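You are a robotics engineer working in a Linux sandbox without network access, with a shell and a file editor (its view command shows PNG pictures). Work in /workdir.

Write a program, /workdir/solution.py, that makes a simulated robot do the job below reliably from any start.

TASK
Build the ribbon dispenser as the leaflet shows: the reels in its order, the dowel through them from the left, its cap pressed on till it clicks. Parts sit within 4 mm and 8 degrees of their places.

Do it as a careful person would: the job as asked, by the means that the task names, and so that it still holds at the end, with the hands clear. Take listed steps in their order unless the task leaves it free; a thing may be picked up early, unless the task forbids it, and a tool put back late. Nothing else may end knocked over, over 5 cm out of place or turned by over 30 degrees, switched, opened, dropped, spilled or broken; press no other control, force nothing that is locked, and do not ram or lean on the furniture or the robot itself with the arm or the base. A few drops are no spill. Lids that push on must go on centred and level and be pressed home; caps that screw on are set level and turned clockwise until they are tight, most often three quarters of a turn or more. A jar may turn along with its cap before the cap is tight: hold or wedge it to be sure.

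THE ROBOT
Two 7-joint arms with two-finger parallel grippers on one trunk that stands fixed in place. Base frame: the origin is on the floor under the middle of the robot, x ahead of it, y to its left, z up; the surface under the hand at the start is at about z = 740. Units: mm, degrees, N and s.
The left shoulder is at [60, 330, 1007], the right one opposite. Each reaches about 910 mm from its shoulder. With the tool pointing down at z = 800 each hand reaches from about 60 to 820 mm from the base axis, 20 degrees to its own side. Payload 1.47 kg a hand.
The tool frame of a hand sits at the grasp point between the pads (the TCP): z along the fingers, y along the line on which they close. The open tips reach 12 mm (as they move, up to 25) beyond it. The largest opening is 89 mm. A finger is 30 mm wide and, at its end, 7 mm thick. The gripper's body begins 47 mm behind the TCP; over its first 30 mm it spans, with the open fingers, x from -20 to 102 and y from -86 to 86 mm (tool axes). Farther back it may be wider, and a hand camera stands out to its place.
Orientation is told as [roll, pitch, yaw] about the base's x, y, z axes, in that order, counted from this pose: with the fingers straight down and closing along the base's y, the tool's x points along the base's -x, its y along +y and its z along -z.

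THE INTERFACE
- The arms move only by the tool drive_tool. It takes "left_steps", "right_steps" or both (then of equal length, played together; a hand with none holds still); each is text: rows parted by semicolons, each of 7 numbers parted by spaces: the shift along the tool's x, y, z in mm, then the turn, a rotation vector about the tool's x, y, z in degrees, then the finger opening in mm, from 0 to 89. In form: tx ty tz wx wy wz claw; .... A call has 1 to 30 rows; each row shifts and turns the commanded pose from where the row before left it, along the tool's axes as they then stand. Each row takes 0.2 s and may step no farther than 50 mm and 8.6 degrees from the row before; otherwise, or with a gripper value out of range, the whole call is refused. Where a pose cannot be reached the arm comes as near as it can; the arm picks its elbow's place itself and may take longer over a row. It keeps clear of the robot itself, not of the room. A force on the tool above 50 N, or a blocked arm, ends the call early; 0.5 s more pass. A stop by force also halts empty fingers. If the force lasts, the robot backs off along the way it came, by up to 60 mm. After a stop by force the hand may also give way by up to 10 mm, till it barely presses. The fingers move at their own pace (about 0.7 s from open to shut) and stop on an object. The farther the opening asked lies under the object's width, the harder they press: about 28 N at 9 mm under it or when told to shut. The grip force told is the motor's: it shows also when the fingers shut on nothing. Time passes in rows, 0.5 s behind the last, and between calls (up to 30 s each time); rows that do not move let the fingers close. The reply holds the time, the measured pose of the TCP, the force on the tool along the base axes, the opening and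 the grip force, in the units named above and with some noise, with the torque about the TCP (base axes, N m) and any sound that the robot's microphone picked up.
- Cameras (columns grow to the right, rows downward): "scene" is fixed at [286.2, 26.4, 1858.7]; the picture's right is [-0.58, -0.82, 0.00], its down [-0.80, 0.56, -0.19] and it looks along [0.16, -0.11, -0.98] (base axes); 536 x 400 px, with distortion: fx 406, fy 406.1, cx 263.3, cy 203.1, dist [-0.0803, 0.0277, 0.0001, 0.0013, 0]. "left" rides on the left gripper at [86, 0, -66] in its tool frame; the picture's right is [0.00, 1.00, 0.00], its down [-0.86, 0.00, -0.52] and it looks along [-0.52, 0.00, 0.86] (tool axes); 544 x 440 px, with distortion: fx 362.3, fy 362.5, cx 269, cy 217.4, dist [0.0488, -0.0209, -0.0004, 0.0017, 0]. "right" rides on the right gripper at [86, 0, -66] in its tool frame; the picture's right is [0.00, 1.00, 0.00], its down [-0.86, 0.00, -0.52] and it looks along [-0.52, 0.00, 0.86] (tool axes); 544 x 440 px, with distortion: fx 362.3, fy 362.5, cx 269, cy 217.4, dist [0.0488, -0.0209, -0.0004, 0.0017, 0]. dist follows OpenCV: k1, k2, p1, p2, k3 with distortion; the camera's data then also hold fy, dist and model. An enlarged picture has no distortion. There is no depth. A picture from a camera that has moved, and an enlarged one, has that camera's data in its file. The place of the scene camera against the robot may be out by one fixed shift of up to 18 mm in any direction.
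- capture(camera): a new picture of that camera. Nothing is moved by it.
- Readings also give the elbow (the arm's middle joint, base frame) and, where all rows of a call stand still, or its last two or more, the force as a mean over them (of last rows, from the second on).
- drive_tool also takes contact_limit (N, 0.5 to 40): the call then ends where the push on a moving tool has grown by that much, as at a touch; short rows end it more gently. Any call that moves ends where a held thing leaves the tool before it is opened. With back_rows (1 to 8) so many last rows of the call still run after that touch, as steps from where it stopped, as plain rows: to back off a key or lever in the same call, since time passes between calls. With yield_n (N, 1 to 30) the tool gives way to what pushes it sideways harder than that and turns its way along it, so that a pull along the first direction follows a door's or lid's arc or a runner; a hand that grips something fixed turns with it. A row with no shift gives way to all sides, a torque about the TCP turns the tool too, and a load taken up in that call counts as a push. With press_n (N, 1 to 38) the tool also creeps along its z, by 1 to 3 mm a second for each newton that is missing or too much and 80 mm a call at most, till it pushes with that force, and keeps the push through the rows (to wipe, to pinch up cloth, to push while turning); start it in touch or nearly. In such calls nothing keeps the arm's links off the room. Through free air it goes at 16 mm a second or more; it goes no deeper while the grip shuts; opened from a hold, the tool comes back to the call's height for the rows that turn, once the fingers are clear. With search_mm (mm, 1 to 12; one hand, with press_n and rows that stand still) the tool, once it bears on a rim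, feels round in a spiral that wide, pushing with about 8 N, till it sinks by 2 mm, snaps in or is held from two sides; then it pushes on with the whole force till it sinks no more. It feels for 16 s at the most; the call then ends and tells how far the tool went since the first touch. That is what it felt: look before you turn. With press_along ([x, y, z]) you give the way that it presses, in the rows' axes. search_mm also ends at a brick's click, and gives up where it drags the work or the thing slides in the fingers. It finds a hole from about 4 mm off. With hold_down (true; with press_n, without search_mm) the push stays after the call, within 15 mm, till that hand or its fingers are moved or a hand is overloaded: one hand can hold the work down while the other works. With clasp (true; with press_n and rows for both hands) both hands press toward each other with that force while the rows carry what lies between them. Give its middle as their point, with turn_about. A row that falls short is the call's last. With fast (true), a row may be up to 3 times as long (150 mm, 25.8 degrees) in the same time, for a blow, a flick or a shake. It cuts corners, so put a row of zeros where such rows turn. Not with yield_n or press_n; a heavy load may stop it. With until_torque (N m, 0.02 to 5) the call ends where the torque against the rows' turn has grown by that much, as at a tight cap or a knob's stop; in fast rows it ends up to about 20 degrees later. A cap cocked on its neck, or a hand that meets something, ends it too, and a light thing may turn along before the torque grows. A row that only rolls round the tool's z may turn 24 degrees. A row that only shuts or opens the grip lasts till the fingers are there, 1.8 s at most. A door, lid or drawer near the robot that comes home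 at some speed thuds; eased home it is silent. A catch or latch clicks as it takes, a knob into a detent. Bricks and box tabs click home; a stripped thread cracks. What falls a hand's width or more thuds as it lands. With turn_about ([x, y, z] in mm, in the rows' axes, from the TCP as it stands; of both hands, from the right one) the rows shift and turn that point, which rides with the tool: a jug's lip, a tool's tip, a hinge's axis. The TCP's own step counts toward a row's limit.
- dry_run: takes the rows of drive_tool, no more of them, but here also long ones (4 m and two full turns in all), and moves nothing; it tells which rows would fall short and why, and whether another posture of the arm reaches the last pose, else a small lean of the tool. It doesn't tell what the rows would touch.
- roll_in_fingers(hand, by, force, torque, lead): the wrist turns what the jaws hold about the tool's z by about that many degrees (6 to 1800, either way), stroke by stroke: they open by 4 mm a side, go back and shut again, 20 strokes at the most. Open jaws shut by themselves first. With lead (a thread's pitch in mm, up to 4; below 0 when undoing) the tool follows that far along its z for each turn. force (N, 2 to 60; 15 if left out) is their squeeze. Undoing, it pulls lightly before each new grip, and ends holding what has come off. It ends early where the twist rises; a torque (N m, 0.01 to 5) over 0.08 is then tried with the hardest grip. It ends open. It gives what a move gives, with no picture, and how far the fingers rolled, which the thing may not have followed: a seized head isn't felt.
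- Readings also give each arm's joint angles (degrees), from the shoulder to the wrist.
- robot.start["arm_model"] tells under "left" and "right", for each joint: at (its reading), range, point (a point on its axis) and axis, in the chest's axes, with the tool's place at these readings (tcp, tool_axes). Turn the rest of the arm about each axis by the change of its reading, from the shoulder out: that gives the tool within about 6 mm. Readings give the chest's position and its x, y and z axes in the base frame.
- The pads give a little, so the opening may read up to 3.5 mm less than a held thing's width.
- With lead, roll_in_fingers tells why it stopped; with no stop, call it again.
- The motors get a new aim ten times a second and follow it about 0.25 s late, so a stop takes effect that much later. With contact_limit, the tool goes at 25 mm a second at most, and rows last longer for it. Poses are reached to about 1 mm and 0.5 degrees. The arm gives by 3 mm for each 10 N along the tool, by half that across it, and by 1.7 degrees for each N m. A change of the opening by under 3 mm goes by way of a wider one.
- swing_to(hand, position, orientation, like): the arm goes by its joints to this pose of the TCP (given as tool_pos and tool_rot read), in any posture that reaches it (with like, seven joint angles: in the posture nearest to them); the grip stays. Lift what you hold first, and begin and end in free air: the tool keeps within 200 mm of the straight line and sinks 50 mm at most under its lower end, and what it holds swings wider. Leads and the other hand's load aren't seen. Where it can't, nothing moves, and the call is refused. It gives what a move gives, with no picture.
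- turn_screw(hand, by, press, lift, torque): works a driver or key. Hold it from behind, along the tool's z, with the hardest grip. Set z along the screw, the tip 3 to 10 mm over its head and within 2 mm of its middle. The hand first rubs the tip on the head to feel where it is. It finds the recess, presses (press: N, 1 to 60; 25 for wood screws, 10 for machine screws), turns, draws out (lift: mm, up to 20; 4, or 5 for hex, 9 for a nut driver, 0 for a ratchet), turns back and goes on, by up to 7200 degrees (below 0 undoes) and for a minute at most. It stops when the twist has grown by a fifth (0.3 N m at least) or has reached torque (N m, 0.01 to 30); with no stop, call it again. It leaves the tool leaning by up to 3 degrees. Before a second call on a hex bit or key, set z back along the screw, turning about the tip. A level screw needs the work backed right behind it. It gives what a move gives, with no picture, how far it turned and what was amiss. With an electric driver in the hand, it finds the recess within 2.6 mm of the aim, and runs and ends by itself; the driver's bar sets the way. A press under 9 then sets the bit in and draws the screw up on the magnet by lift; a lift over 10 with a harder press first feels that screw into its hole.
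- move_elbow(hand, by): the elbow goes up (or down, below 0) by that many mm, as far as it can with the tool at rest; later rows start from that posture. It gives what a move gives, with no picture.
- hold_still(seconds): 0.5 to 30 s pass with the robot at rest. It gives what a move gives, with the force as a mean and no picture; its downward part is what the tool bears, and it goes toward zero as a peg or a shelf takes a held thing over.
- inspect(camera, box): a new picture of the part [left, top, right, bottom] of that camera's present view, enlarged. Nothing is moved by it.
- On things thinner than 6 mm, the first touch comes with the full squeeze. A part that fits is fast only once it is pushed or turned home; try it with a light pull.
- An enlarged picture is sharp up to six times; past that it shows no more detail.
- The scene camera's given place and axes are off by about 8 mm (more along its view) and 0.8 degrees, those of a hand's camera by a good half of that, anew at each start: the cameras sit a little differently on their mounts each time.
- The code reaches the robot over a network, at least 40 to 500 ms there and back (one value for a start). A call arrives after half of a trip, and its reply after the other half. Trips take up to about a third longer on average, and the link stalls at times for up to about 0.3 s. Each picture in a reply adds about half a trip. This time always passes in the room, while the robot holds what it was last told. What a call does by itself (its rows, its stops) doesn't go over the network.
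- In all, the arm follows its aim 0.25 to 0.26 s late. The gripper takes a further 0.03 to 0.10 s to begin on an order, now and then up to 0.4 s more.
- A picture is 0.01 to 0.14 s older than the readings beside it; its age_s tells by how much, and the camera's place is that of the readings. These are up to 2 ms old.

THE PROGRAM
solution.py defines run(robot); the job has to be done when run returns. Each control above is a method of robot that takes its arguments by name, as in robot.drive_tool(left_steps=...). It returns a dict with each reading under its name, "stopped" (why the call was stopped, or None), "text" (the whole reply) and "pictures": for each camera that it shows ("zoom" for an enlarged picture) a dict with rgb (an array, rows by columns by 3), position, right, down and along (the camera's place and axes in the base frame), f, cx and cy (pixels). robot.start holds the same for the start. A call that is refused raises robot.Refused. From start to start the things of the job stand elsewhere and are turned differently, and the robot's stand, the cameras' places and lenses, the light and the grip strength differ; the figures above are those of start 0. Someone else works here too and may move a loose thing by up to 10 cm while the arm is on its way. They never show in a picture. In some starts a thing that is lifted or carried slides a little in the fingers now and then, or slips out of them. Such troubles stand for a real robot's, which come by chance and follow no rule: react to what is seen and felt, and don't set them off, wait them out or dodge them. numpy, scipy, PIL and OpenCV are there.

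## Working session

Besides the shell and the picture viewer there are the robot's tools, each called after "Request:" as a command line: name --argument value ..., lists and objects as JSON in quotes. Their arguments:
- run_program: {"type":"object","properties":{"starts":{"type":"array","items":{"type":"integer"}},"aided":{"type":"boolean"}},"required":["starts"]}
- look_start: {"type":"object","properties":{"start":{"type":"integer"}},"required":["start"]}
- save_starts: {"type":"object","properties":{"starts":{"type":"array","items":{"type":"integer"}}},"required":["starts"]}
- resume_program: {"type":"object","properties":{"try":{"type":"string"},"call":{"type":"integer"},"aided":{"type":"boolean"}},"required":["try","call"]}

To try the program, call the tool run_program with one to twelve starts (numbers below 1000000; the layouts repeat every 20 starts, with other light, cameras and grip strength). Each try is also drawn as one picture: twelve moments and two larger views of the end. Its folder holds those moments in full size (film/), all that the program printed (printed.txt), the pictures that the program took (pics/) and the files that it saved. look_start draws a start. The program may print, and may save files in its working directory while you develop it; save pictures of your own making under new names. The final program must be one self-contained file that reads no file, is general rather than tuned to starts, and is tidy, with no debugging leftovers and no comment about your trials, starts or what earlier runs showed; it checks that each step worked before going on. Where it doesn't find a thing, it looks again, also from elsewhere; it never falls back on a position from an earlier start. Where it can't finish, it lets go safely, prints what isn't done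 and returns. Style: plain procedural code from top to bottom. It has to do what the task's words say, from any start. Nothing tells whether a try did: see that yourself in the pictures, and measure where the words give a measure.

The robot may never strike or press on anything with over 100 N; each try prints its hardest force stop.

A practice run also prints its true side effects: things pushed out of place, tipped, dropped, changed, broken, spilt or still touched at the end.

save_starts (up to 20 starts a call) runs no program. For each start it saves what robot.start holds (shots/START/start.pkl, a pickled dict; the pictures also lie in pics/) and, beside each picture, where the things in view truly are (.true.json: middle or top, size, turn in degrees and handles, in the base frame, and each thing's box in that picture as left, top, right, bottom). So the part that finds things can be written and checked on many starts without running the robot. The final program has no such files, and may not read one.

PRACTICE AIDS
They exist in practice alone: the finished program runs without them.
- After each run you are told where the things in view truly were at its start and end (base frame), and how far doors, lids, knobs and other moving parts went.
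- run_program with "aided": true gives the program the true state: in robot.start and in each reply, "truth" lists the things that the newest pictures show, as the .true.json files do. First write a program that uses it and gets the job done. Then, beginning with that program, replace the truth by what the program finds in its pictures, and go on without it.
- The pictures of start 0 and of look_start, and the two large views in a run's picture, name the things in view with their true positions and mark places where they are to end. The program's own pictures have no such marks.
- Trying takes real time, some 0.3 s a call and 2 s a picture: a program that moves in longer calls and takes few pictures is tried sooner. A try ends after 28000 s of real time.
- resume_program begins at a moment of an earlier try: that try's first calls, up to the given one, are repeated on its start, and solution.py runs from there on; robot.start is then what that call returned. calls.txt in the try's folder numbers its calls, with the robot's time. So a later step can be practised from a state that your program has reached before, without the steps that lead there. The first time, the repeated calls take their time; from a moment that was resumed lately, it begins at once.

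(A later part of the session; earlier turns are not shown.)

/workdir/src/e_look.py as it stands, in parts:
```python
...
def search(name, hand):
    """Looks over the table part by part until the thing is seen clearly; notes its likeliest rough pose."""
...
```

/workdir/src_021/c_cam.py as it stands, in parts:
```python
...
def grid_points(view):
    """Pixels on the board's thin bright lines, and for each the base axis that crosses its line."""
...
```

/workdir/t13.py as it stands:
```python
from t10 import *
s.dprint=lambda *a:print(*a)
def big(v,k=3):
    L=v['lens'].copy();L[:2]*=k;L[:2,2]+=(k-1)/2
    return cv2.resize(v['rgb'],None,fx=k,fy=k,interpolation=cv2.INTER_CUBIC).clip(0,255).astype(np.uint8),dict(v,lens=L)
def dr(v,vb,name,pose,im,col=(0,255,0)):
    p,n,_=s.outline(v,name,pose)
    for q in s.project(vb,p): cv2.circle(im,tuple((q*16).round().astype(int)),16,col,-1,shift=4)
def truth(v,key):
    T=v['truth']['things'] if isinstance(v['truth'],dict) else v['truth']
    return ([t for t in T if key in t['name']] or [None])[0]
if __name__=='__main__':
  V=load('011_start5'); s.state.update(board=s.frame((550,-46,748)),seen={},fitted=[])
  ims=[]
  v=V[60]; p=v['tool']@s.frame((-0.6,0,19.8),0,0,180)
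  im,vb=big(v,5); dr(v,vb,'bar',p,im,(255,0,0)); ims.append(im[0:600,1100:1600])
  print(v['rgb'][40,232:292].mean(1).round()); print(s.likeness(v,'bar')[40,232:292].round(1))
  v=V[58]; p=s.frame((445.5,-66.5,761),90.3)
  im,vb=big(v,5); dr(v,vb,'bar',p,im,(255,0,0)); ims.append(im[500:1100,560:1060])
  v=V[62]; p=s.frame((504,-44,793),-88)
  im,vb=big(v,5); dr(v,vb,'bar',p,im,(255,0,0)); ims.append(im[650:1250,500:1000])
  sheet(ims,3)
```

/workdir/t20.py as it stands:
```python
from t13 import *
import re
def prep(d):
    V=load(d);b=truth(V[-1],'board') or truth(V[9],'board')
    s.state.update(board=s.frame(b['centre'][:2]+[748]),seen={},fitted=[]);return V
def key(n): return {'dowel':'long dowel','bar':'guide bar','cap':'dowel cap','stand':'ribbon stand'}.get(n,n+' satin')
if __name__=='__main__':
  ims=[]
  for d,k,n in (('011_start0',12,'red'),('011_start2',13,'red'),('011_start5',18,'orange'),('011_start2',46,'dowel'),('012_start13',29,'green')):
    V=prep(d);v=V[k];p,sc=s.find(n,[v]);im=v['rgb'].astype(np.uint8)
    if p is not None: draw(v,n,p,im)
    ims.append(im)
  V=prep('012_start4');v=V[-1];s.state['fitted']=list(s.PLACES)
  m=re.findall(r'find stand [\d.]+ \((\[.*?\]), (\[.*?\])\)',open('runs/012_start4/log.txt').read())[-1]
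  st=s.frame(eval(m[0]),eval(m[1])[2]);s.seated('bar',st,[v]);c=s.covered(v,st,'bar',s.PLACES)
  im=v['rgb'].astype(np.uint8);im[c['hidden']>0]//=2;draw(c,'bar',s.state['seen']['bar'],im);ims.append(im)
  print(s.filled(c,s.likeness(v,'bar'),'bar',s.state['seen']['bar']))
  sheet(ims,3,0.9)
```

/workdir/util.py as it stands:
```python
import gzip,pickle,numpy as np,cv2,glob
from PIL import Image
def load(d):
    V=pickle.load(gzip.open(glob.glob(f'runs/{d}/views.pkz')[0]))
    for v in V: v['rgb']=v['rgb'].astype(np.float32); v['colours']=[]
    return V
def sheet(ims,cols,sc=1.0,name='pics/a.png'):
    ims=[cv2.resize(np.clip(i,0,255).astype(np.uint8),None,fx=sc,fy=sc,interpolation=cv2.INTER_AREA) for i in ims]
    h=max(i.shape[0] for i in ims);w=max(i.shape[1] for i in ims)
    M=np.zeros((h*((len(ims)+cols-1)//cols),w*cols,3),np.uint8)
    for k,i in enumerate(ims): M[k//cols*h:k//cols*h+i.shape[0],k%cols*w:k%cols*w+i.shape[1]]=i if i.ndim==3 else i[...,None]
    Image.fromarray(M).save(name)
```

View /workdir/pics/a.png

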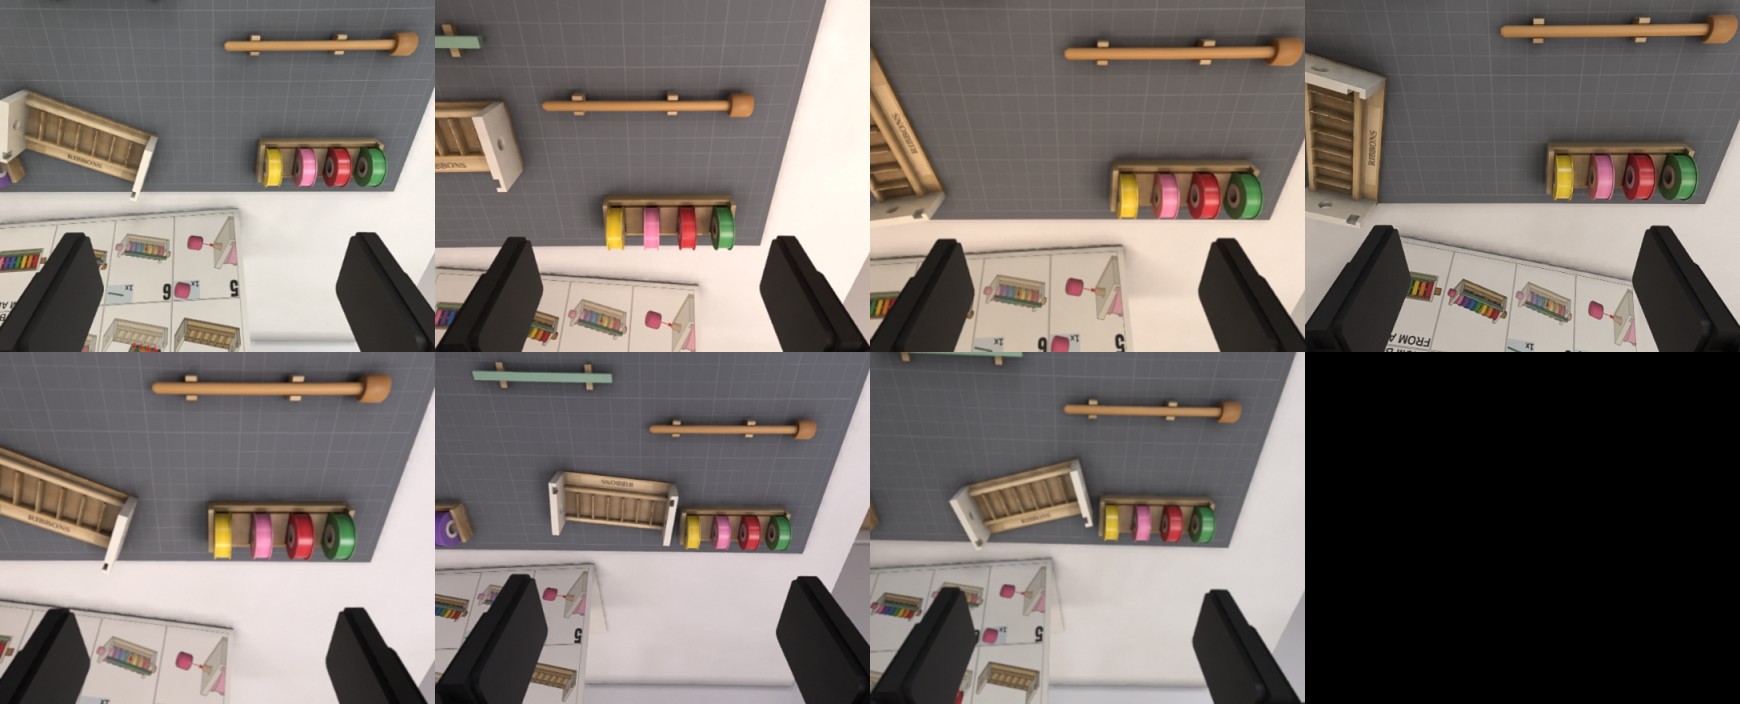

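View /workdir/runs/022_start27/film.png

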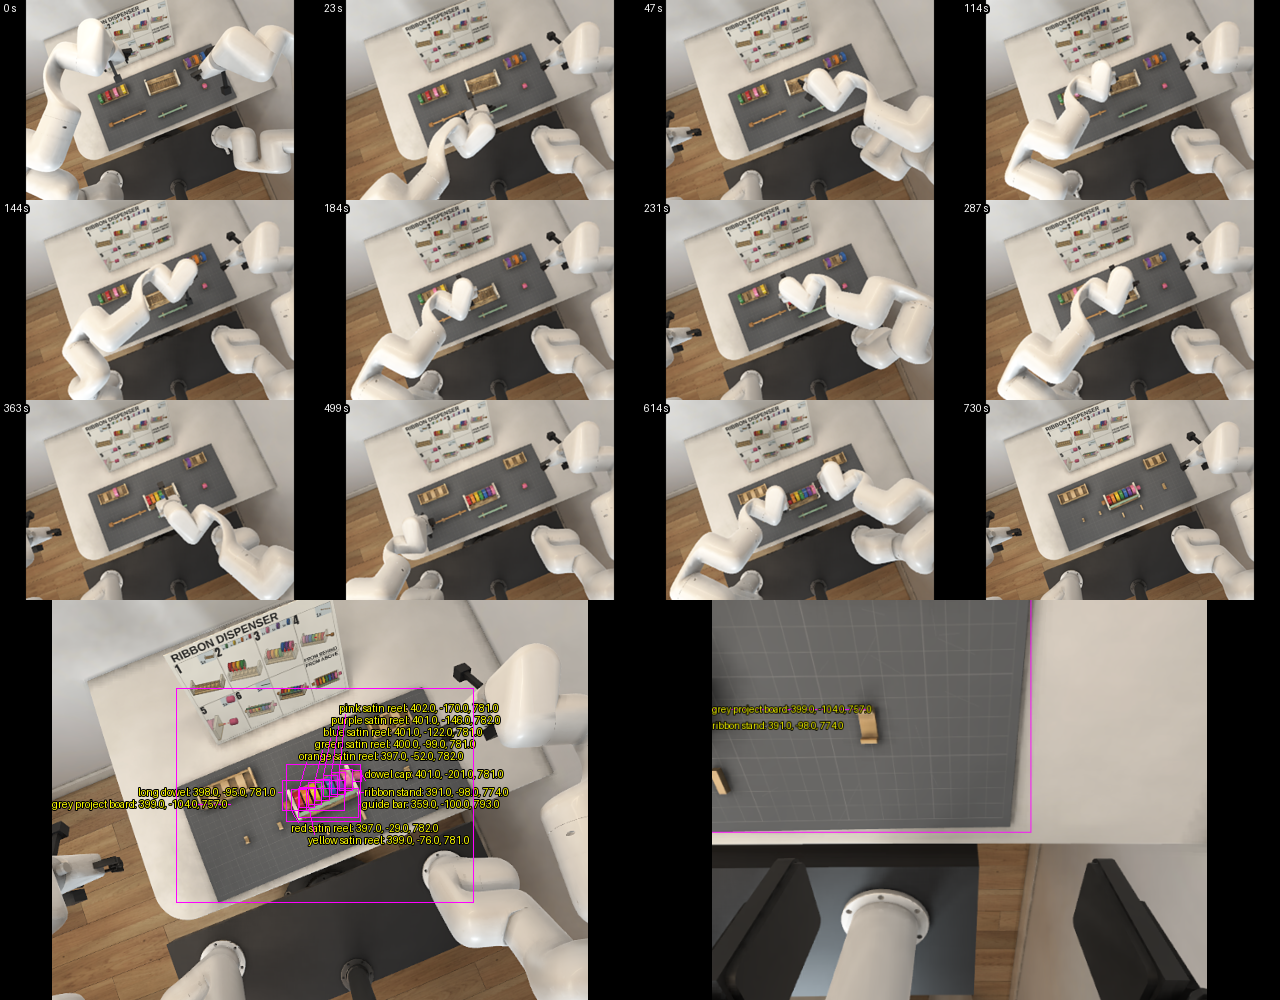

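```bash
cd /workdir; ls runs/022_start27/film; cat > t34.py <<'E'
from util import *
import os,re
by={}
for d in sorted(os.listdir('runs')):
    m=re.search(r'start(\d+)$',d)
    if m and os.path.isdir(f'runs/{d}/film'): by[int(m[1])%20]=d
print(sorted(by))
ims=[]
for k in range(20):
    f=sorted(glob.glob(f'runs/{by[k]}/film/[0-9]*'))[-1] if k in by else f'shots/{k}/pics/000_scene.png'
    im=np.array(Image.open(f).convert('RGB')); ims.append(im)
print(f,im.shape)
sheet(ims,5,0.72)
E
rm -f pics/a.png; python t34.py
```

```text
00_0s.png
01_23s.png
02_47s.png
03_114s.png
04_144s.png
05_184s.png
06_231s.png
07_287s.png
08_363s.png
09_499s.png
10_614s.png
11_730s.png
[0, 1, 2, 3, 4, 5, 6, 7, 8, 9, 10, 11, 12, 13, 14, 15, 16, 17, 18, 19]
runs/014_start19/film/11_625s.png (400, 640, 3)
```

View /workdir/pics/a.png

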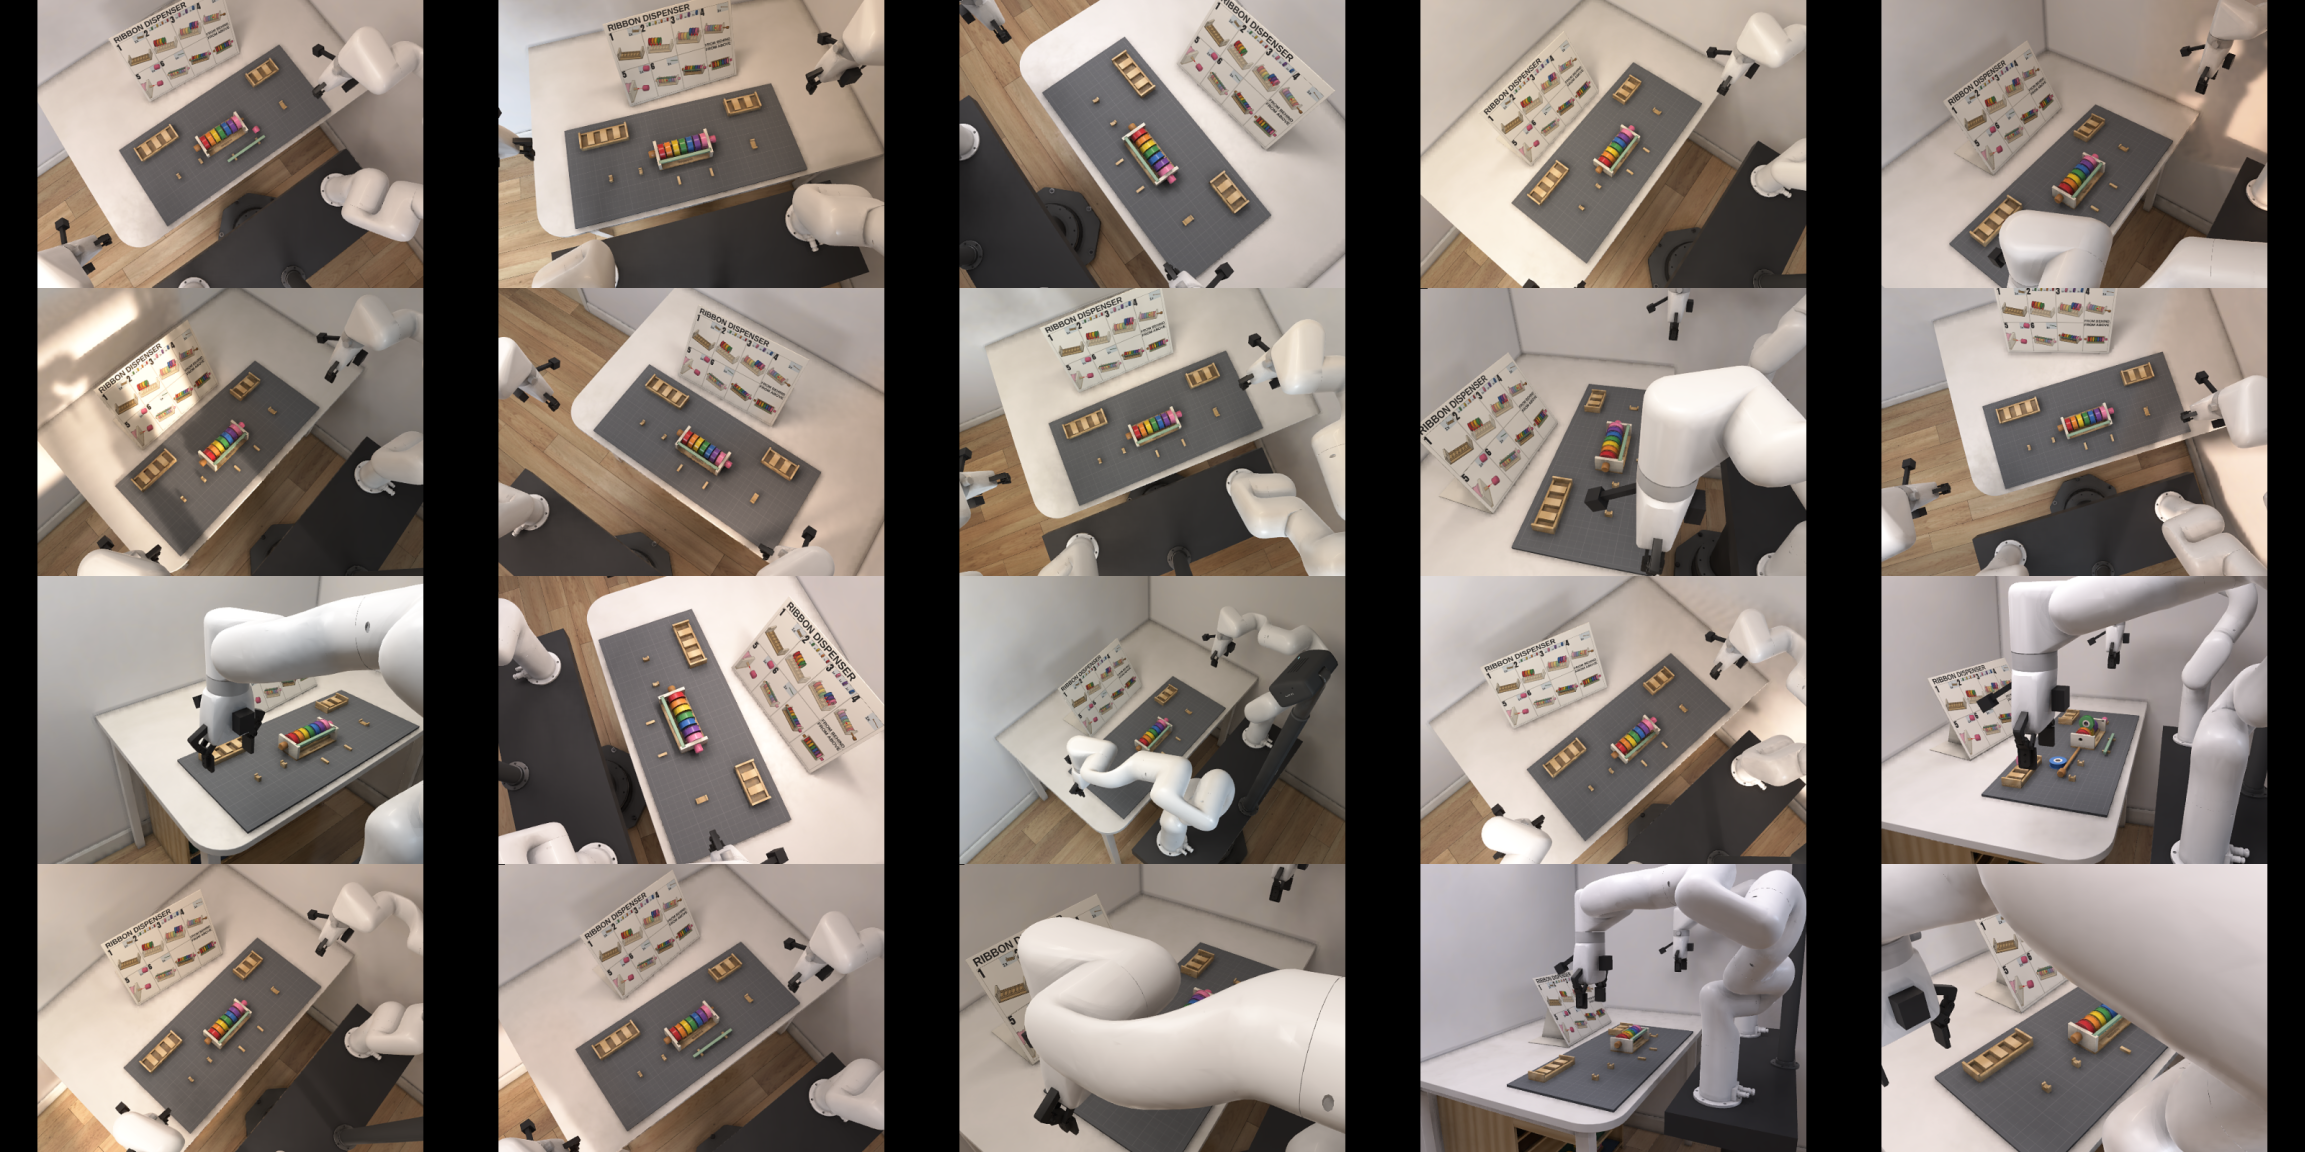

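Request:
run_program --starts '[20,29,30,31,33,34,35,36,37,38,39,44]'

```text
start 20: the program ran to its end; ended at 674 s after 431 calls; force stops 0; side effects: none; picture: runs/023_start20/film.png
truly, at the start (base frame, mm): ribbon stand middle [544.0, -100.0, 774.0], turned 84.0 degrees; red satin reel middle [603.0, 154.0, 781.0], turned -175.0 degrees; orange satin reel middle [601.0, -368.0, 781.0], turned -175.0 degrees; yellow satin reel middle [602.0, 64.0, 781.0], turned -175.0 degrees; green satin reel middle [603.0, 199.0, 781.0], turned -175.0 degrees; blue satin reel middle [601.0, -413.0, 781.0], turned -175.0 degrees; purple satin reel middle [601.0, -323.0, 781.0], turned -175.0 degrees; pink satin reel middle [602.0, 109.0, 781.0], turned -175.0 degrees; long dowel middle [447.0, 105.0, 765.0], turned -86.0 degrees; guide bar middle [387.0, -138.0, 761.0], turned -90.0 degrees; dowel cap middle [446.0, -359.0, 764.0], turned -90.0 degrees; grey project board middle [492.0, -118.0, 757.0], turned -90.0 degrees
truly, at the end (base frame, mm): ribbon stand middle [485.0, -108.0, 774.0], turned -90.0 degrees; red satin reel middle [492.0, -37.0, 782.0], turned -180.0 degrees; orange satin reel middle [493.0, -62.0, 782.0], turned -180.0 degrees; yellow satin reel middle [493.0, -85.0, 781.0], turned -179.0 degrees; green satin reel middle [494.0, -109.0, 781.0], turned -180.0 degrees; blue satin reel middle [494.0, -132.0, 781.0], turned -180.0 degrees; purple satin reel middle [494.0, -156.0, 782.0], turned -180.0 degrees; pink satin reel middle [494.0, -178.0, 781.0], turned -180.0 degrees; long dowel middle [492.0, -103.0, 781.0], turned -180.0 degrees; guide bar middle [453.0, -108.0, 793.0], turned -90.0 degrees; dowel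 cap middle [492.0, -210.0, 781.0], turned -180.0 degrees; grey project board middle [492.0, -118.0, 757.0], turned -90.0 degrees
The dispenser is built.

start 29: the program ran to its end; ended at 279 s after 208 calls; force stops 0; side effects: none; picture: runs/023_start29/film.png
truly, at the start (base frame, mm): ribbon stand middle [620.0, -44.0, 774.0], turned -93.0 degrees; red satin reel middle [602.0, 161.0, 781.0], turned -174.0 degrees; orange satin reel middle [607.0, -361.0, 781.0], turned -174.0 degrees; yellow satin reel middle [603.0, 71.0, 781.0], turned -174.0 degrees; green satin reel middle [602.0, 206.0, 781.0], turned -174.0 degrees; blue satin reel middle [607.0, -406.0, 781.0], turned -174.0 degrees; purple satin reel middle [607.0, -316.0, 781.0], turned -174.0 degrees; pink satin reel middle [603.0, 116.0, 781.0], turned -174.0 degrees; long dowel middle [448.0, 110.0, 765.0], turned -85.0 degrees; guide bar middle [390.0, -133.0, 761.0], turned -89.0 degrees; dowel cap middle [452.0, -353.0, 764.0], turned -89.0 degrees; grey project board middle [495.0, -112.0, 757.0], turned -89.0 degrees
truly, at the end (base frame, mm): ribbon stand middle [620.0, -44.0, 774.0], turned -93.0 degrees; red satin reel middle [602.0, 161.0, 781.0], turned -174.0 degrees; orange satin reel middle [607.0, -361.0, 781.0], turned -174.0 degrees; yellow satin reel middle [603.0, 71.0, 781.0], turned -174.0 degrees; green satin reel middle [602.0, 206.0, 781.0], turned -174.0 degrees; blue satin reel middle [607.0, -406.0, 781.0], turned -174.0 degrees; purple satin reel middle [607.0, -316.0, 781.0], turned -174.0 degrees; pink satin reel middle [603.0, 116.0, 781.0], turned -174.0 degrees; long dowel middle [448.0, 110.0, 765.0], turned -85.0 degrees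; guide bar middle [390.0, -133.0, 761.0], turned -89.0 degrees; dowel cap middle [452.0, -353.0, 764.0], turned -89.0 degrees; grey project board middle [495.0, -112.0, 757.0], turned -89.0 degrees
Trouble: the left camera could not be calibrated on the board's grid
Trouble: the left camera could not be calibrated on the board's grid
Trouble: the left camera could not be calibrated on the board's grid
Trouble: the left camera could not be calibrated on the board's grid
Trouble: the left camera could not be calibrated on the board's grid
Trouble: the left camera could not be calibrated on the board's grid
Not done: red, orange, yellow, green, blue, purple, pink, dowel, cap, bar

start 30: the program ran to its end; ended at 782 s after 455 calls; force stops 0; side effects: none; picture: runs/023_start30/film.png
truly, at the start (base frame, mm): ribbon stand middle [664.0, -49.0, 774.0], turned -83.0 degrees; red satin reel middle [654.0, 264.0, 781.0], turned -178.0 degrees; orange satin reel middle [652.0, -259.0, 781.0], turned -178.0 degrees; yellow satin reel middle [654.0, 174.0, 781.0], turned -178.0 degrees; green satin reel middle [654.0, 309.0, 781.0], turned -178.0 degrees; blue satin reel middle [652.0, -304.0, 781.0], turned -178.0 degrees; purple satin reel middle [652.0, -214.0, 781.0], turned -178.0 degrees; pink satin reel middle [654.0, 219.0, 781.0], turned -178.0 degrees; long dowel middle [499.0, 215.0, 765.0], turned -86.0 degrees; guide bar middle [438.0, -28.0, 761.0], turned -90.0 degrees; dowel cap middle [497.0, -249.0, 764.0], turned -90.0 degrees
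truly, at the end (base frame, mm): ribbon stand middle [536.0, -3.0, 774.0], turned -90.0 degrees; red satin reel middle [543.0, 67.0, 782.0], turned 180.0 degrees; orange satin reel middle [546.0, 44.0, 782.0], turned 180.0 degrees; yellow satin reel middle [545.0, 21.0, 782.0], turned 180.0 degrees; green satin reel middle [545.0, -4.0, 781.0], turned 180.0 degrees; blue satin reel middle [545.0, -27.0, 781.0], turned 180.0 degrees; purple satin reel middle [545.0, -51.0, 781.0], turned 180.0 degrees; pink satin reel middle [545.0, -74.0, 781.0], turned 179.0 degrees; long dowel middle [543.0, 1.0, 781.0], turned 0.0 degrees; guide bar middle [504.0, -2.0, 793.0], turned -90.0 degrees; dowel cap middle [543.0, -105.0, 781.0], turned 176.0 degrees
The dispenser is built.

start 31: the program ran to its end; ended at 689 s after 454 calls; force stops 0; side effects: none; picture: runs/023_start31/film.png
truly, at the start (base frame, mm): ribbon stand middle [517.0, 8.0, 774.0], turned 76.0 degrees; red satin reel middle [555.0, 251.0, 781.0], turned -174.0 degrees; orange satin reel middle [561.0, -272.0, 781.0], turned -174.0 degrees; yellow satin reel middle [556.0, 161.0, 781.0], turned -174.0 degrees; green satin reel middle [554.0, 296.0, 781.0], turned -174.0 degrees; blue satin reel middle [561.0, -317.0, 781.0], turned -174.0 degrees; purple satin reel middle [560.0, -227.0, 781.0], turned -174.0 degrees; pink satin reel middle [555.0, 206.0, 781.0], turned -174.0 degrees; long dowel middle [400.0, 199.0, 765.0], turned -85.0 degrees; guide bar middle [343.0, -44.0, 761.0], turned -89.0 degrees; dowel cap middle [406.0, -264.0, 764.0], turned -89.0 degrees; grey project board middle [448.0, -23.0, 757.0], turned -89.0 degrees
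truly, at the end (base frame, mm): ribbon stand middle [436.0, -22.0, 774.0], turned -88.0 degrees; red satin reel middle [441.0, 48.0, 782.0], turned -178.0 degrees; orange satin reel middle [443.0, 25.0, 781.0], turned -178.0 degrees; yellow satin reel middle [445.0, 1.0, 782.0], turned -178.0 degrees; green satin reel middle [444.0, -23.0, 782.0], turned -179.0 degrees; blue satin reel middle [446.0, -45.0, 782.0], turned -178.0 degrees; purple satin reel middle [447.0, -69.0, 782.0], turned -178.0 degrees; pink satin reel middle [447.0, -92.0, 782.0], turned -179.0 degrees; long dowel middle [443.0, -18.0, 781.0], turned -176.0 degrees; guide bar middle [405.0, -23.0, 793.0], turned -88.0 degrees; dowel cap middle [447.0, -124.0, 781.0], turned -178.0 degrees
Trouble: the pink slipped out of the fingers
The dispenser is built.

start 33: the program ran to its end; ended at 657 s after 435 calls; force stops 0; side effects: none; picture: runs/023_start33/film.png
truly, at the start (base frame, mm): ribbon stand middle [524.0, -163.0, 774.0], turned 163.0 degrees; red satin reel middle [558.0, 191.0, 781.0], turned -180.0 degrees; orange satin reel middle [558.0, -331.0, 781.0], turned -180.0 degrees; yellow satin reel middle [558.0, 101.0, 781.0], turned -180.0 degrees; green satin reel middle [558.0, 236.0, 781.0], turned -180.0 degrees; blue satin reel middle [558.0, -376.0, 781.0], turned -180.0 degrees; purple satin reel middle [558.0, -286.0, 781.0], turned -180.0 degrees; pink satin reel middle [558.0, 146.0, 781.0], turned -180.0 degrees; long dowel middle [403.0, 142.0, 765.0], turned -86.0 degrees; guide bar middle [343.0, -101.0, 761.0], turned -90.0 degrees; dowel cap middle [403.0, -322.0, 764.0], turned -90.0 degrees; grey project board middle [448.0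, -81.0, 757.0], turned -90.0 degrees
truly, at the end (base frame, mm): ribbon stand middle [442.0, -71.0, 774.0], turned -89.0 degrees; red satin reel middle [449.0, -2.0, 781.0], turned -179.0 degrees; long dowel middle [449.0, -68.0, 781.0], turned -179.0 degrees; grey project board middle [448.0, -81.0, 757.0], turned -90.0 degrees
The dispenser is built.

start 34: the program ran to its end; ended at 983 s after 539 calls; force stops 0; side effects: none; picture: runs/023_start34/film.png
truly, at the start (base frame, mm): ribbon stand middle [529.0, -182.0, 774.0], turned 66.0 degrees; red satin reel middle [562.0, 110.0, 781.0], turned -178.0 degrees; orange satin reel middle [555.0, -413.0, 781.0], turned -178.0 degrees; yellow satin reel middle [561.0, 20.0, 781.0], turned -178.0 degrees; green satin reel middle [562.0, 155.0, 781.0], turned -178.0 degrees; blue satin reel middle [555.0, -458.0, 781.0], turned -178.0 degrees; purple satin reel middle [556.0, -368.0, 781.0], turned -178.0 degrees; pink satin reel middle [561.0, 65.0, 781.0], turned -178.0 degrees; long dowel middle [406.0, 62.0, 765.0], turned -86.0 degrees; guide bar middle [343.0, -180.0, 761.0], turned -91.0 degrees; dowel cap middle [401.0, -402.0, 764.0], turned -91.0 degrees; grey project board middle [448.0, -162.0, 757.0], turned -91.0 degrees
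truly, at the end (base frame, mm): ribbon stand middle [436.0, -153.0, 774.0], turned -91.0 degrees; red satin reel middle [445.0, -83.0, 781.0], turned 179.0 degrees; orange satin reel middle [443.0, -107.0, 782.0], turned 179.0 degrees; yellow satin reel middle [445.0, -128.0, 782.0], turned 179.0 degrees; green satin reel middle [443.0, -153.0, 782.0], turned 179.0 degrees; blue satin reel middle [443.0, -177.0, 782.0], turned 179.0 degrees; purple satin reel middle [444.0, -201.0, 781.0], turned 179.0 degrees; pink satin reel middle [442.0, -224.0, 782.0], turned 179.0 degrees; long dowel middle [443.0, -149.0, 781.0], turned -1.0 degrees; guide bar middle [404.0, -152.0, 793.0], turned -91.0 degrees; dowel cap middle [441.0, -255.0, 781.0], turned -1.0 degrees; grey project board middle [448.0, -162.0, 757.0], turned -91.0 degrees
Trouble: the blue slipped out of the fingers
The dispenser is built.

start 35: the program ran to its end; ended at 677 s after 448 calls; force stops 0; side effects: none; picture: runs/023_start35/film.png
truly, at the start (base frame, mm): ribbon stand middle [519.0, -76.0, 774.0], turned 77.0 degrees; red satin reel middle [606.0, 241.0, 781.0], turned -178.0 degrees; orange satin reel middle [604.0, -282.0, 781.0], turned -178.0 degrees; yellow satin reel middle [605.0, 151.0, 781.0], turned -178.0 degrees; green satin reel middle [606.0, 286.0, 781.0], turned -178.0 degrees; blue satin reel middle [603.0, -327.0, 781.0], turned -178.0 degrees; purple satin reel middle [604.0, -237.0, 781.0], turned -178.0 degrees; pink satin reel middle [606.0, 196.0, 781.0], turned -178.0 degrees; long dowel middle [451.0, 192.0, 765.0], turned -86.0 degrees; guide bar middle [389.0, -51.0, 761.0], turned -90.0 degrees; dowel cap middle [449.0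, -272.0, 764.0], turned -90.0 degrees; grey project board middle [495.0, -31.0, 757.0], turned -90.0 degrees
truly, at the end (base frame, mm): ribbon stand middle [486.0, -33.0, 774.0], turned -90.0 degrees; red satin reel middle [493.0, 37.0, 782.0], turned -180.0 degrees; orange satin reel middle [493.0, 13.0, 782.0], turned -180.0 degrees; yellow satin reel middle [495.0, -10.0, 782.0], turned 180.0 degrees; green satin reel middle [495.0, -35.0, 781.0], turned 180.0 degrees; blue satin reel middle [495.0, -58.0, 781.0], turned 180.0 degrees; purple satin reel middle [495.0, -82.0, 781.0], turned 180.0 degrees; pink satin reel middle [493.0, -103.0, 782.0], turned 180.0 degrees; long dowel middle [493.0, -30.0, 781.0], turned 0.0 degrees; guide bar middle [454.0, -33.0, 793.0], turned -90.0 degrees; dowel cap middle [493.0, -136.0, 781.0], turned 179.0 degrees
The dispenser is built.

start 36: the program ran to its end; ended at 279 s after 208 calls; force stops 0; side effects: none; picture: runs/023_start36/film.png
truly, at the start (base frame, mm): ribbon stand middle [596.0, -166.0, 774.0], turned 37.0 degrees; red satin reel middle [665.0, 152.0, 781.0], turned -178.0 degrees; orange satin reel middle [659.0, -370.0, 781.0], turned -178.0 degrees; yellow satin reel middle [664.0, 62.0, 781.0], turned -178.0 degrees; green satin reel middle [665.0, 197.0, 781.0], turned -178.0 degrees; blue satin reel middle [659.0, -415.0, 781.0], turned -178.0 degrees; purple satin reel middle [660.0, -325.0, 781.0], turned -178.0 degrees; pink satin reel middle [664.0, 107.0, 781.0], turned -178.0 degrees; long dowel middle [509.0, 104.0, 765.0], turned -86.0 degrees; guide bar middle [447.0, -138.0, 761.0], turned -91.0 degrees; dowel cap middle [504.0, -359.0, 764.0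], turned -91.0 degrees; grey project board middle [552.0, -119.0, 757.0], turned -91.0 degrees
truly, at the end (base frame, mm): ribbon stand middle [596.0, -166.0, 774.0], turned 37.0 degrees; red satin reel middle [665.0, 152.0, 781.0], turned -178.0 degrees; orange satin reel middle [659.0, -370.0, 781.0], turned -178.0 degrees; yellow satin reel middle [664.0, 62.0, 781.0], turned -178.0 degrees; green satin reel middle [665.0, 197.0, 781.0], turned -178.0 degrees; blue satin reel middle [659.0, -415.0, 781.0], turned -178.0 degrees; purple satin reel middle [660.0, -325.0, 781.0], turned -178.0 degrees; pink satin reel middle [664.0, 107.0, 781.0], turned -178.0 degrees; long dowel middle [509.0, 104.0, 765.0], turned -86.0 degrees; guide bar middle [447.0, -138.0, 761.0], turned -91.0 degrees; dowel cap middle [504.0, -359.0, 764.0], turned -91.0 degrees; grey project board middle [552.0, -119.0, 757.0], turned -91.0 degrees
Trouble: the left camera could not be calibrated on the board's grid
Trouble: the left camera could not be calibrated on the board's grid
Trouble: the left camera could not be calibrated on the board's grid
Trouble: the left camera could not be calibrated on the board's grid
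Trouble: the left camera could not be calibrated on the board's grid
Trouble: the left camera could not be calibrated on the board's grid
Not done: red, orange, yellow, green, blue, purple, pink, dowel, cap, bar

start 37: the program ran to its end; ended at 752 s after 455 calls; force stops 0; side effects: none; picture: runs/023_start37/film.png
truly, at the start (base frame, mm): ribbon stand middle [490.0, 44.0, 774.0], turned -100.0 degrees; red satin reel middle [559.0, 253.0, 781.0], turned -173.0 degrees; orange satin reel middle [554.0, -269.0, 781.0], turned -173.0 degrees; yellow satin reel middle [558.0, 163.0, 781.0], turned -173.0 degrees; green satin reel middle [559.0, 298.0, 781.0], turned -173.0 degrees; blue satin reel middle [554.0, -314.0, 781.0], turned -173.0 degrees; purple satin reel middle [555.0, -224.0, 781.0], turned -173.0 degrees; pink satin reel middle [558.0, 208.0, 781.0], turned -173.0 degrees; long dowel middle [403.0, 205.0, 765.0], turned -86.0 degrees; guide bar middle [341.0, -37.0, 761.0], turned -91.0 degrees; dowel cap middle [399.0, -258.0, 764.0], turned -91.0 degrees; grey project board middle [446.0, -18.0, 757.0], turned -91.0 degrees
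truly, at the end (base frame, mm): ribbon stand middle [433.0, -15.0, 774.0], turned -90.0 degrees; red satin reel middle [441.0, 56.0, 781.0], turned -180.0 degrees; orange satin reel middle [440.0, 31.0, 782.0], turned -180.0 degrees; yellow satin reel middle [441.0, 8.0, 781.0], turned -180.0 degrees; green satin reel middle [441.0, -15.0, 781.0], turned -180.0 degrees; blue satin reel middle [439.0, -40.0, 782.0], turned 0.0 degrees; purple satin reel middle [440.0, -62.0, 782.0], turned -179.0 degrees; pink satin reel middle [441.0, -87.0, 781.0], turned 180.0 degrees; long dowel middle [439.0, -11.0, 781.0], turned -180.0 degrees; guide bar middle [401.0, -15.0, 793.0], turned -90.0 degrees; dowel cap middle [440.0, -118.0, 781.0], turned 180.0 degrees
The dispenser is built.

start 38: the program ran to its end; ended at 706 s after 462 calls; force stops 0; side effects: none; picture: runs/023_start38/film.png
truly, at the start (base frame, mm): ribbon stand middle [521.0, 186.0, 774.0], turned -96.0 degrees; red satin reel middle [560.0, 398.0, 781.0], turned 111.0 degrees; orange satin reel middle [555.0, -125.0, 781.0], turned 111.0 degrees; yellow satin reel middle [559.0, 308.0, 781.0], turned 111.0 degrees; green satin reel middle [560.0, 443.0, 781.0], turned 111.0 degrees; blue satin reel middle [555.0, -170.0, 781.0], turned 111.0 degrees; purple satin reel middle [556.0, -80.0, 781.0], turned 111.0 degrees; pink satin reel middle [559.0, 353.0, 781.0], turned 111.0 degrees; long dowel middle [404.0, 349.0, 765.0], turned -86.0 degrees; guide bar middle [342.0, 107.0, 761.0], turned -91.0 degrees; dowel cap middle [400.0, -114.0, 764.0], turned -91.0 degrees; grey project board middle [447.0, 126.0, 757.0], turned -91.0 degrees; leaflet middle [762.0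, -69.0, 873.0], turned -87.0 degrees
truly, at the end (base frame, mm): ribbon stand middle [434.0, 38.0, 774.0], turned -91.0 degrees; red satin reel middle [440.0, 108.0, 782.0], turned 179.0 degrees; orange satin reel middle [441.0, 86.0, 782.0], turned 180.0 degrees; yellow satin reel middle [443.0, 61.0, 781.0], turned 179.0 degrees; green satin reel middle [441.0, 38.0, 782.0], turned -179.0 degrees; blue satin reel middle [443.0, 14.0, 781.0], turned 179.0 degrees; purple satin reel middle [442.0, -9.0, 781.0], turned 179.0 degrees; pink satin reel middle [441.0, -32.0, 782.0], turned 179.0 degrees; long dowel middle [441.0, 42.0, 781.0], turned 179.0 degrees; guide bar middle [403.0, 38.0, 793.0], turned -91.0 degrees; dowel cap middle [440.0, -64.0, 781.0], turned 179.0 degrees; grey project board middle [447.0, 126.0, 757.0], turned -91.0 degrees
Trouble: the dowel slipped out of the fingers
The dispenser is built.

start 39: the program ran to its end; ended at 803 s after 448 calls; force stops 0; side effects: none; picture: runs/023_start39/film.png
truly, at the start (base frame, mm): ribbon stand middle [488.0, -2.0, 774.0], turned 105.0 degrees; red satin reel middle [513.0, 215.0, 781.0], turned -175.0 degrees; orange satin reel middle [504.0, -308.0, 781.0], turned -175.0 degrees; yellow satin reel middle [511.0, 125.0, 781.0], turned -175.0 degrees; green satin reel middle [514.0, 260.0, 781.0], turned -175.0 degrees; blue satin reel middle [503.0, -353.0, 781.0], turned -175.0 degrees; purple satin reel middle [505.0, -263.0, 781.0], turned -175.0 degrees; pink satin reel middle [512.0, 170.0, 781.0], turned -175.0 degrees; long dowel middle [357.0, 167.0, 765.0], turned -87.0 degrees; guide bar middle [293.0, -74.0, 761.0], turned -91.0 degrees;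 dowel cap middle [349.0, -296.0, 764.0], turned -91.0 degrees; grey project board middle [398.0, -56.0, 757.0], turned -91.0 degrees; leaflet middle [722.0, -175.0, 873.0], turned -85.0 degrees
truly, at the end (base frame, mm): ribbon stand middle [386.0, -56.0, 774.0], turned -91.0 degrees; red satin reel middle [396.0, 13.0, 782.0], turned 179.0 degrees; orange satin reel middle [395.0, -10.0, 782.0], turned 179.0 degrees; yellow satin reel middle [393.0, -32.0, 782.0], turned -180.0 degrees; green satin reel middle [394.0, -57.0, 782.0], turned 179.0 degrees; blue satin reel middle [393.0, -80.0, 782.0], turned 179.0 degrees; purple satin reel middle [392.0, -103.0, 782.0], turned -180.0 degrees; pink satin reel middle [394.0, -126.0, 781.0], turned 179.0 degrees; long dowel middle [393.0, -52.0, 781.0], turned -1.0 degrees; guide bar middle [354.0, -55.0, 793.0], turned -91.0 degrees; dowel cap middle [391.0, -158.0, 781.0], turned 1.0 degrees
The dispenser is built.

start 44: the program ran to its end; ended at 818 s after 436 calls; force stops 0; side effects: none; picture: runs/023_start44/film.png
truly, at the start (base frame, mm): ribbon stand middle [592.0, -76.0, 774.0], turned -91.0 degrees; red satin reel middle [708.0, 284.0, 781.0], turned 179.0 degrees; orange satin reel middle [703.0, -238.0, 781.0], turned 179.0 degrees; yellow satin reel middle [707.0, 194.0, 781.0], turned 179.0 degrees; green satin reel middle [708.0, 329.0, 781.0], turned 179.0 degrees; blue satin reel middle [702.0, -283.0, 781.0], turned 179.0 degrees; purple satin reel middle [703.0, -193.0, 781.0], turned 179.0 degrees; pink satin reel middle [707.0, 239.0, 781.0], turned 179.0 degrees; long dowel middle [552.0, 236.0, 765.0], turned -86.0 degrees; guide bar middle [490.0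, -6.0, 761.0], turned -91.0 degrees; dowel cap middle [548.0, -227.0, 764.0], turned -91.0 degrees; grey project board middle [595.0, 13.0, 757.0], turned -91.0 degrees
truly, at the end (base frame, mm): ribbon stand middle [582.0, -3.0, 774.0], turned -90.0 degrees; red satin reel middle [589.0, 67.0, 782.0], turned -180.0 degrees; orange satin reel middle [590.0, 43.0, 781.0], turned -179.0 degrees; yellow satin reel middle [591.0, 19.0, 781.0], turned -180.0 degrees; green satin reel middle [591.0, -4.0, 781.0], turned -180.0 degrees; blue satin reel middle [591.0, -28.0, 782.0], turned -180.0 degrees; purple satin reel middle [590.0, -51.0, 782.0], turned -179.0 degrees; pink satin reel middle [589.0, -74.0, 782.0], turned -180.0 degrees; long dowel middle [589.0, 0.0, 781.0], turned -180.0 degrees; guide bar middle [551.0, -3.0, 793.0], turned -90.0 degrees; dowel cap middle [590.0, -106.0, 781.0], turned -180.0 degrees
The dispenser is built.
```

```bash
cd /workdir; grep -hE "^mount|^board" runs/023_start29/log.txt | head -5; grep -hE "^mount|^board" runs/023_start36/log.txt | head -5; echo; grep -E "^mount" runs/02[0-3]*/log.txt | grep -vE "start(29|36)" | awk '{print $NF}' | sort -n | tr '\n' ' '; cat > t35.py <<'E'
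from t20 import *
ims=[]
for d in ('023_start29','023_start36'):
    V=load(d)
    for k in (2,3,4):
        v=V[k]; px,ax=s.grid_points(v); im=v['rgb'].astype(np.uint8).copy(); print(d,k,len(px))
        for p,a in zip(px,ax): im[int(round(p[1])),int(round(p[0]))]=(255,0,0) if a else (0,255,0)
        ims.append(im)
sheet(ims,3,1.0)
E
rm -f pics/a.png; python t35.py
```

```text
board 0.56 ([496.0, -112.0, 748.0], [0.0, 0.0, 0.0])
mount left [ 0.33 -3.32 11.22 -0.21 -2.56  5.62] -5.61 0.13
mount left [-0.56 -3.35 11.73 -0.22 -2.37  5.85] -5.78 0.18
mount left [ 1.56 -3.33 10.16 -0.31 -2.72  4.54] -4.66 0.17
mount left [-0.39 -3.37 11.38 -0.2  -2.33  5.15] -5.1 0.16
board 0.72 ([552.0, -116.0, 748.0], [0.0, 0.0, 0.0])
mount left [ 1.93  9.87 -9.75  0.37 -4.8  11.71] -13.07 0.13
mount left [ 3.05  8.96 -8.42  0.34 -4.17  7.57] -9.01 0.13
mount left [  2.48   9.77 -10.18   0.41  -5.02  12.51] -13.86 0.15
mount left [ 1.92  9.35 -9.8   0.3  -4.9  12.03] -13.41 0.14

0.79 0.8 0.81 0.82 0.82 0.82 0.82 0.84 0.85 0.85 0.86 0.86 0.86 0.87 0.87 0.87 0.87 0.87 0.87 0.87 0.88 0.89 0.89 0.89 0.9 0.9 0.9 0.9 0.9 0.9 0.91 0.91 0.91 0.91 0.91 0.92 0.92 0.92 0.92 0.92 0.93 0.93 0.93 0.94 0.95 0.95 023_start29 2 1772
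023_start29 3 1530
023_start29 4 1611
023_start36 2 1860
023_start36 3 1695
023_start36 4 1778
```

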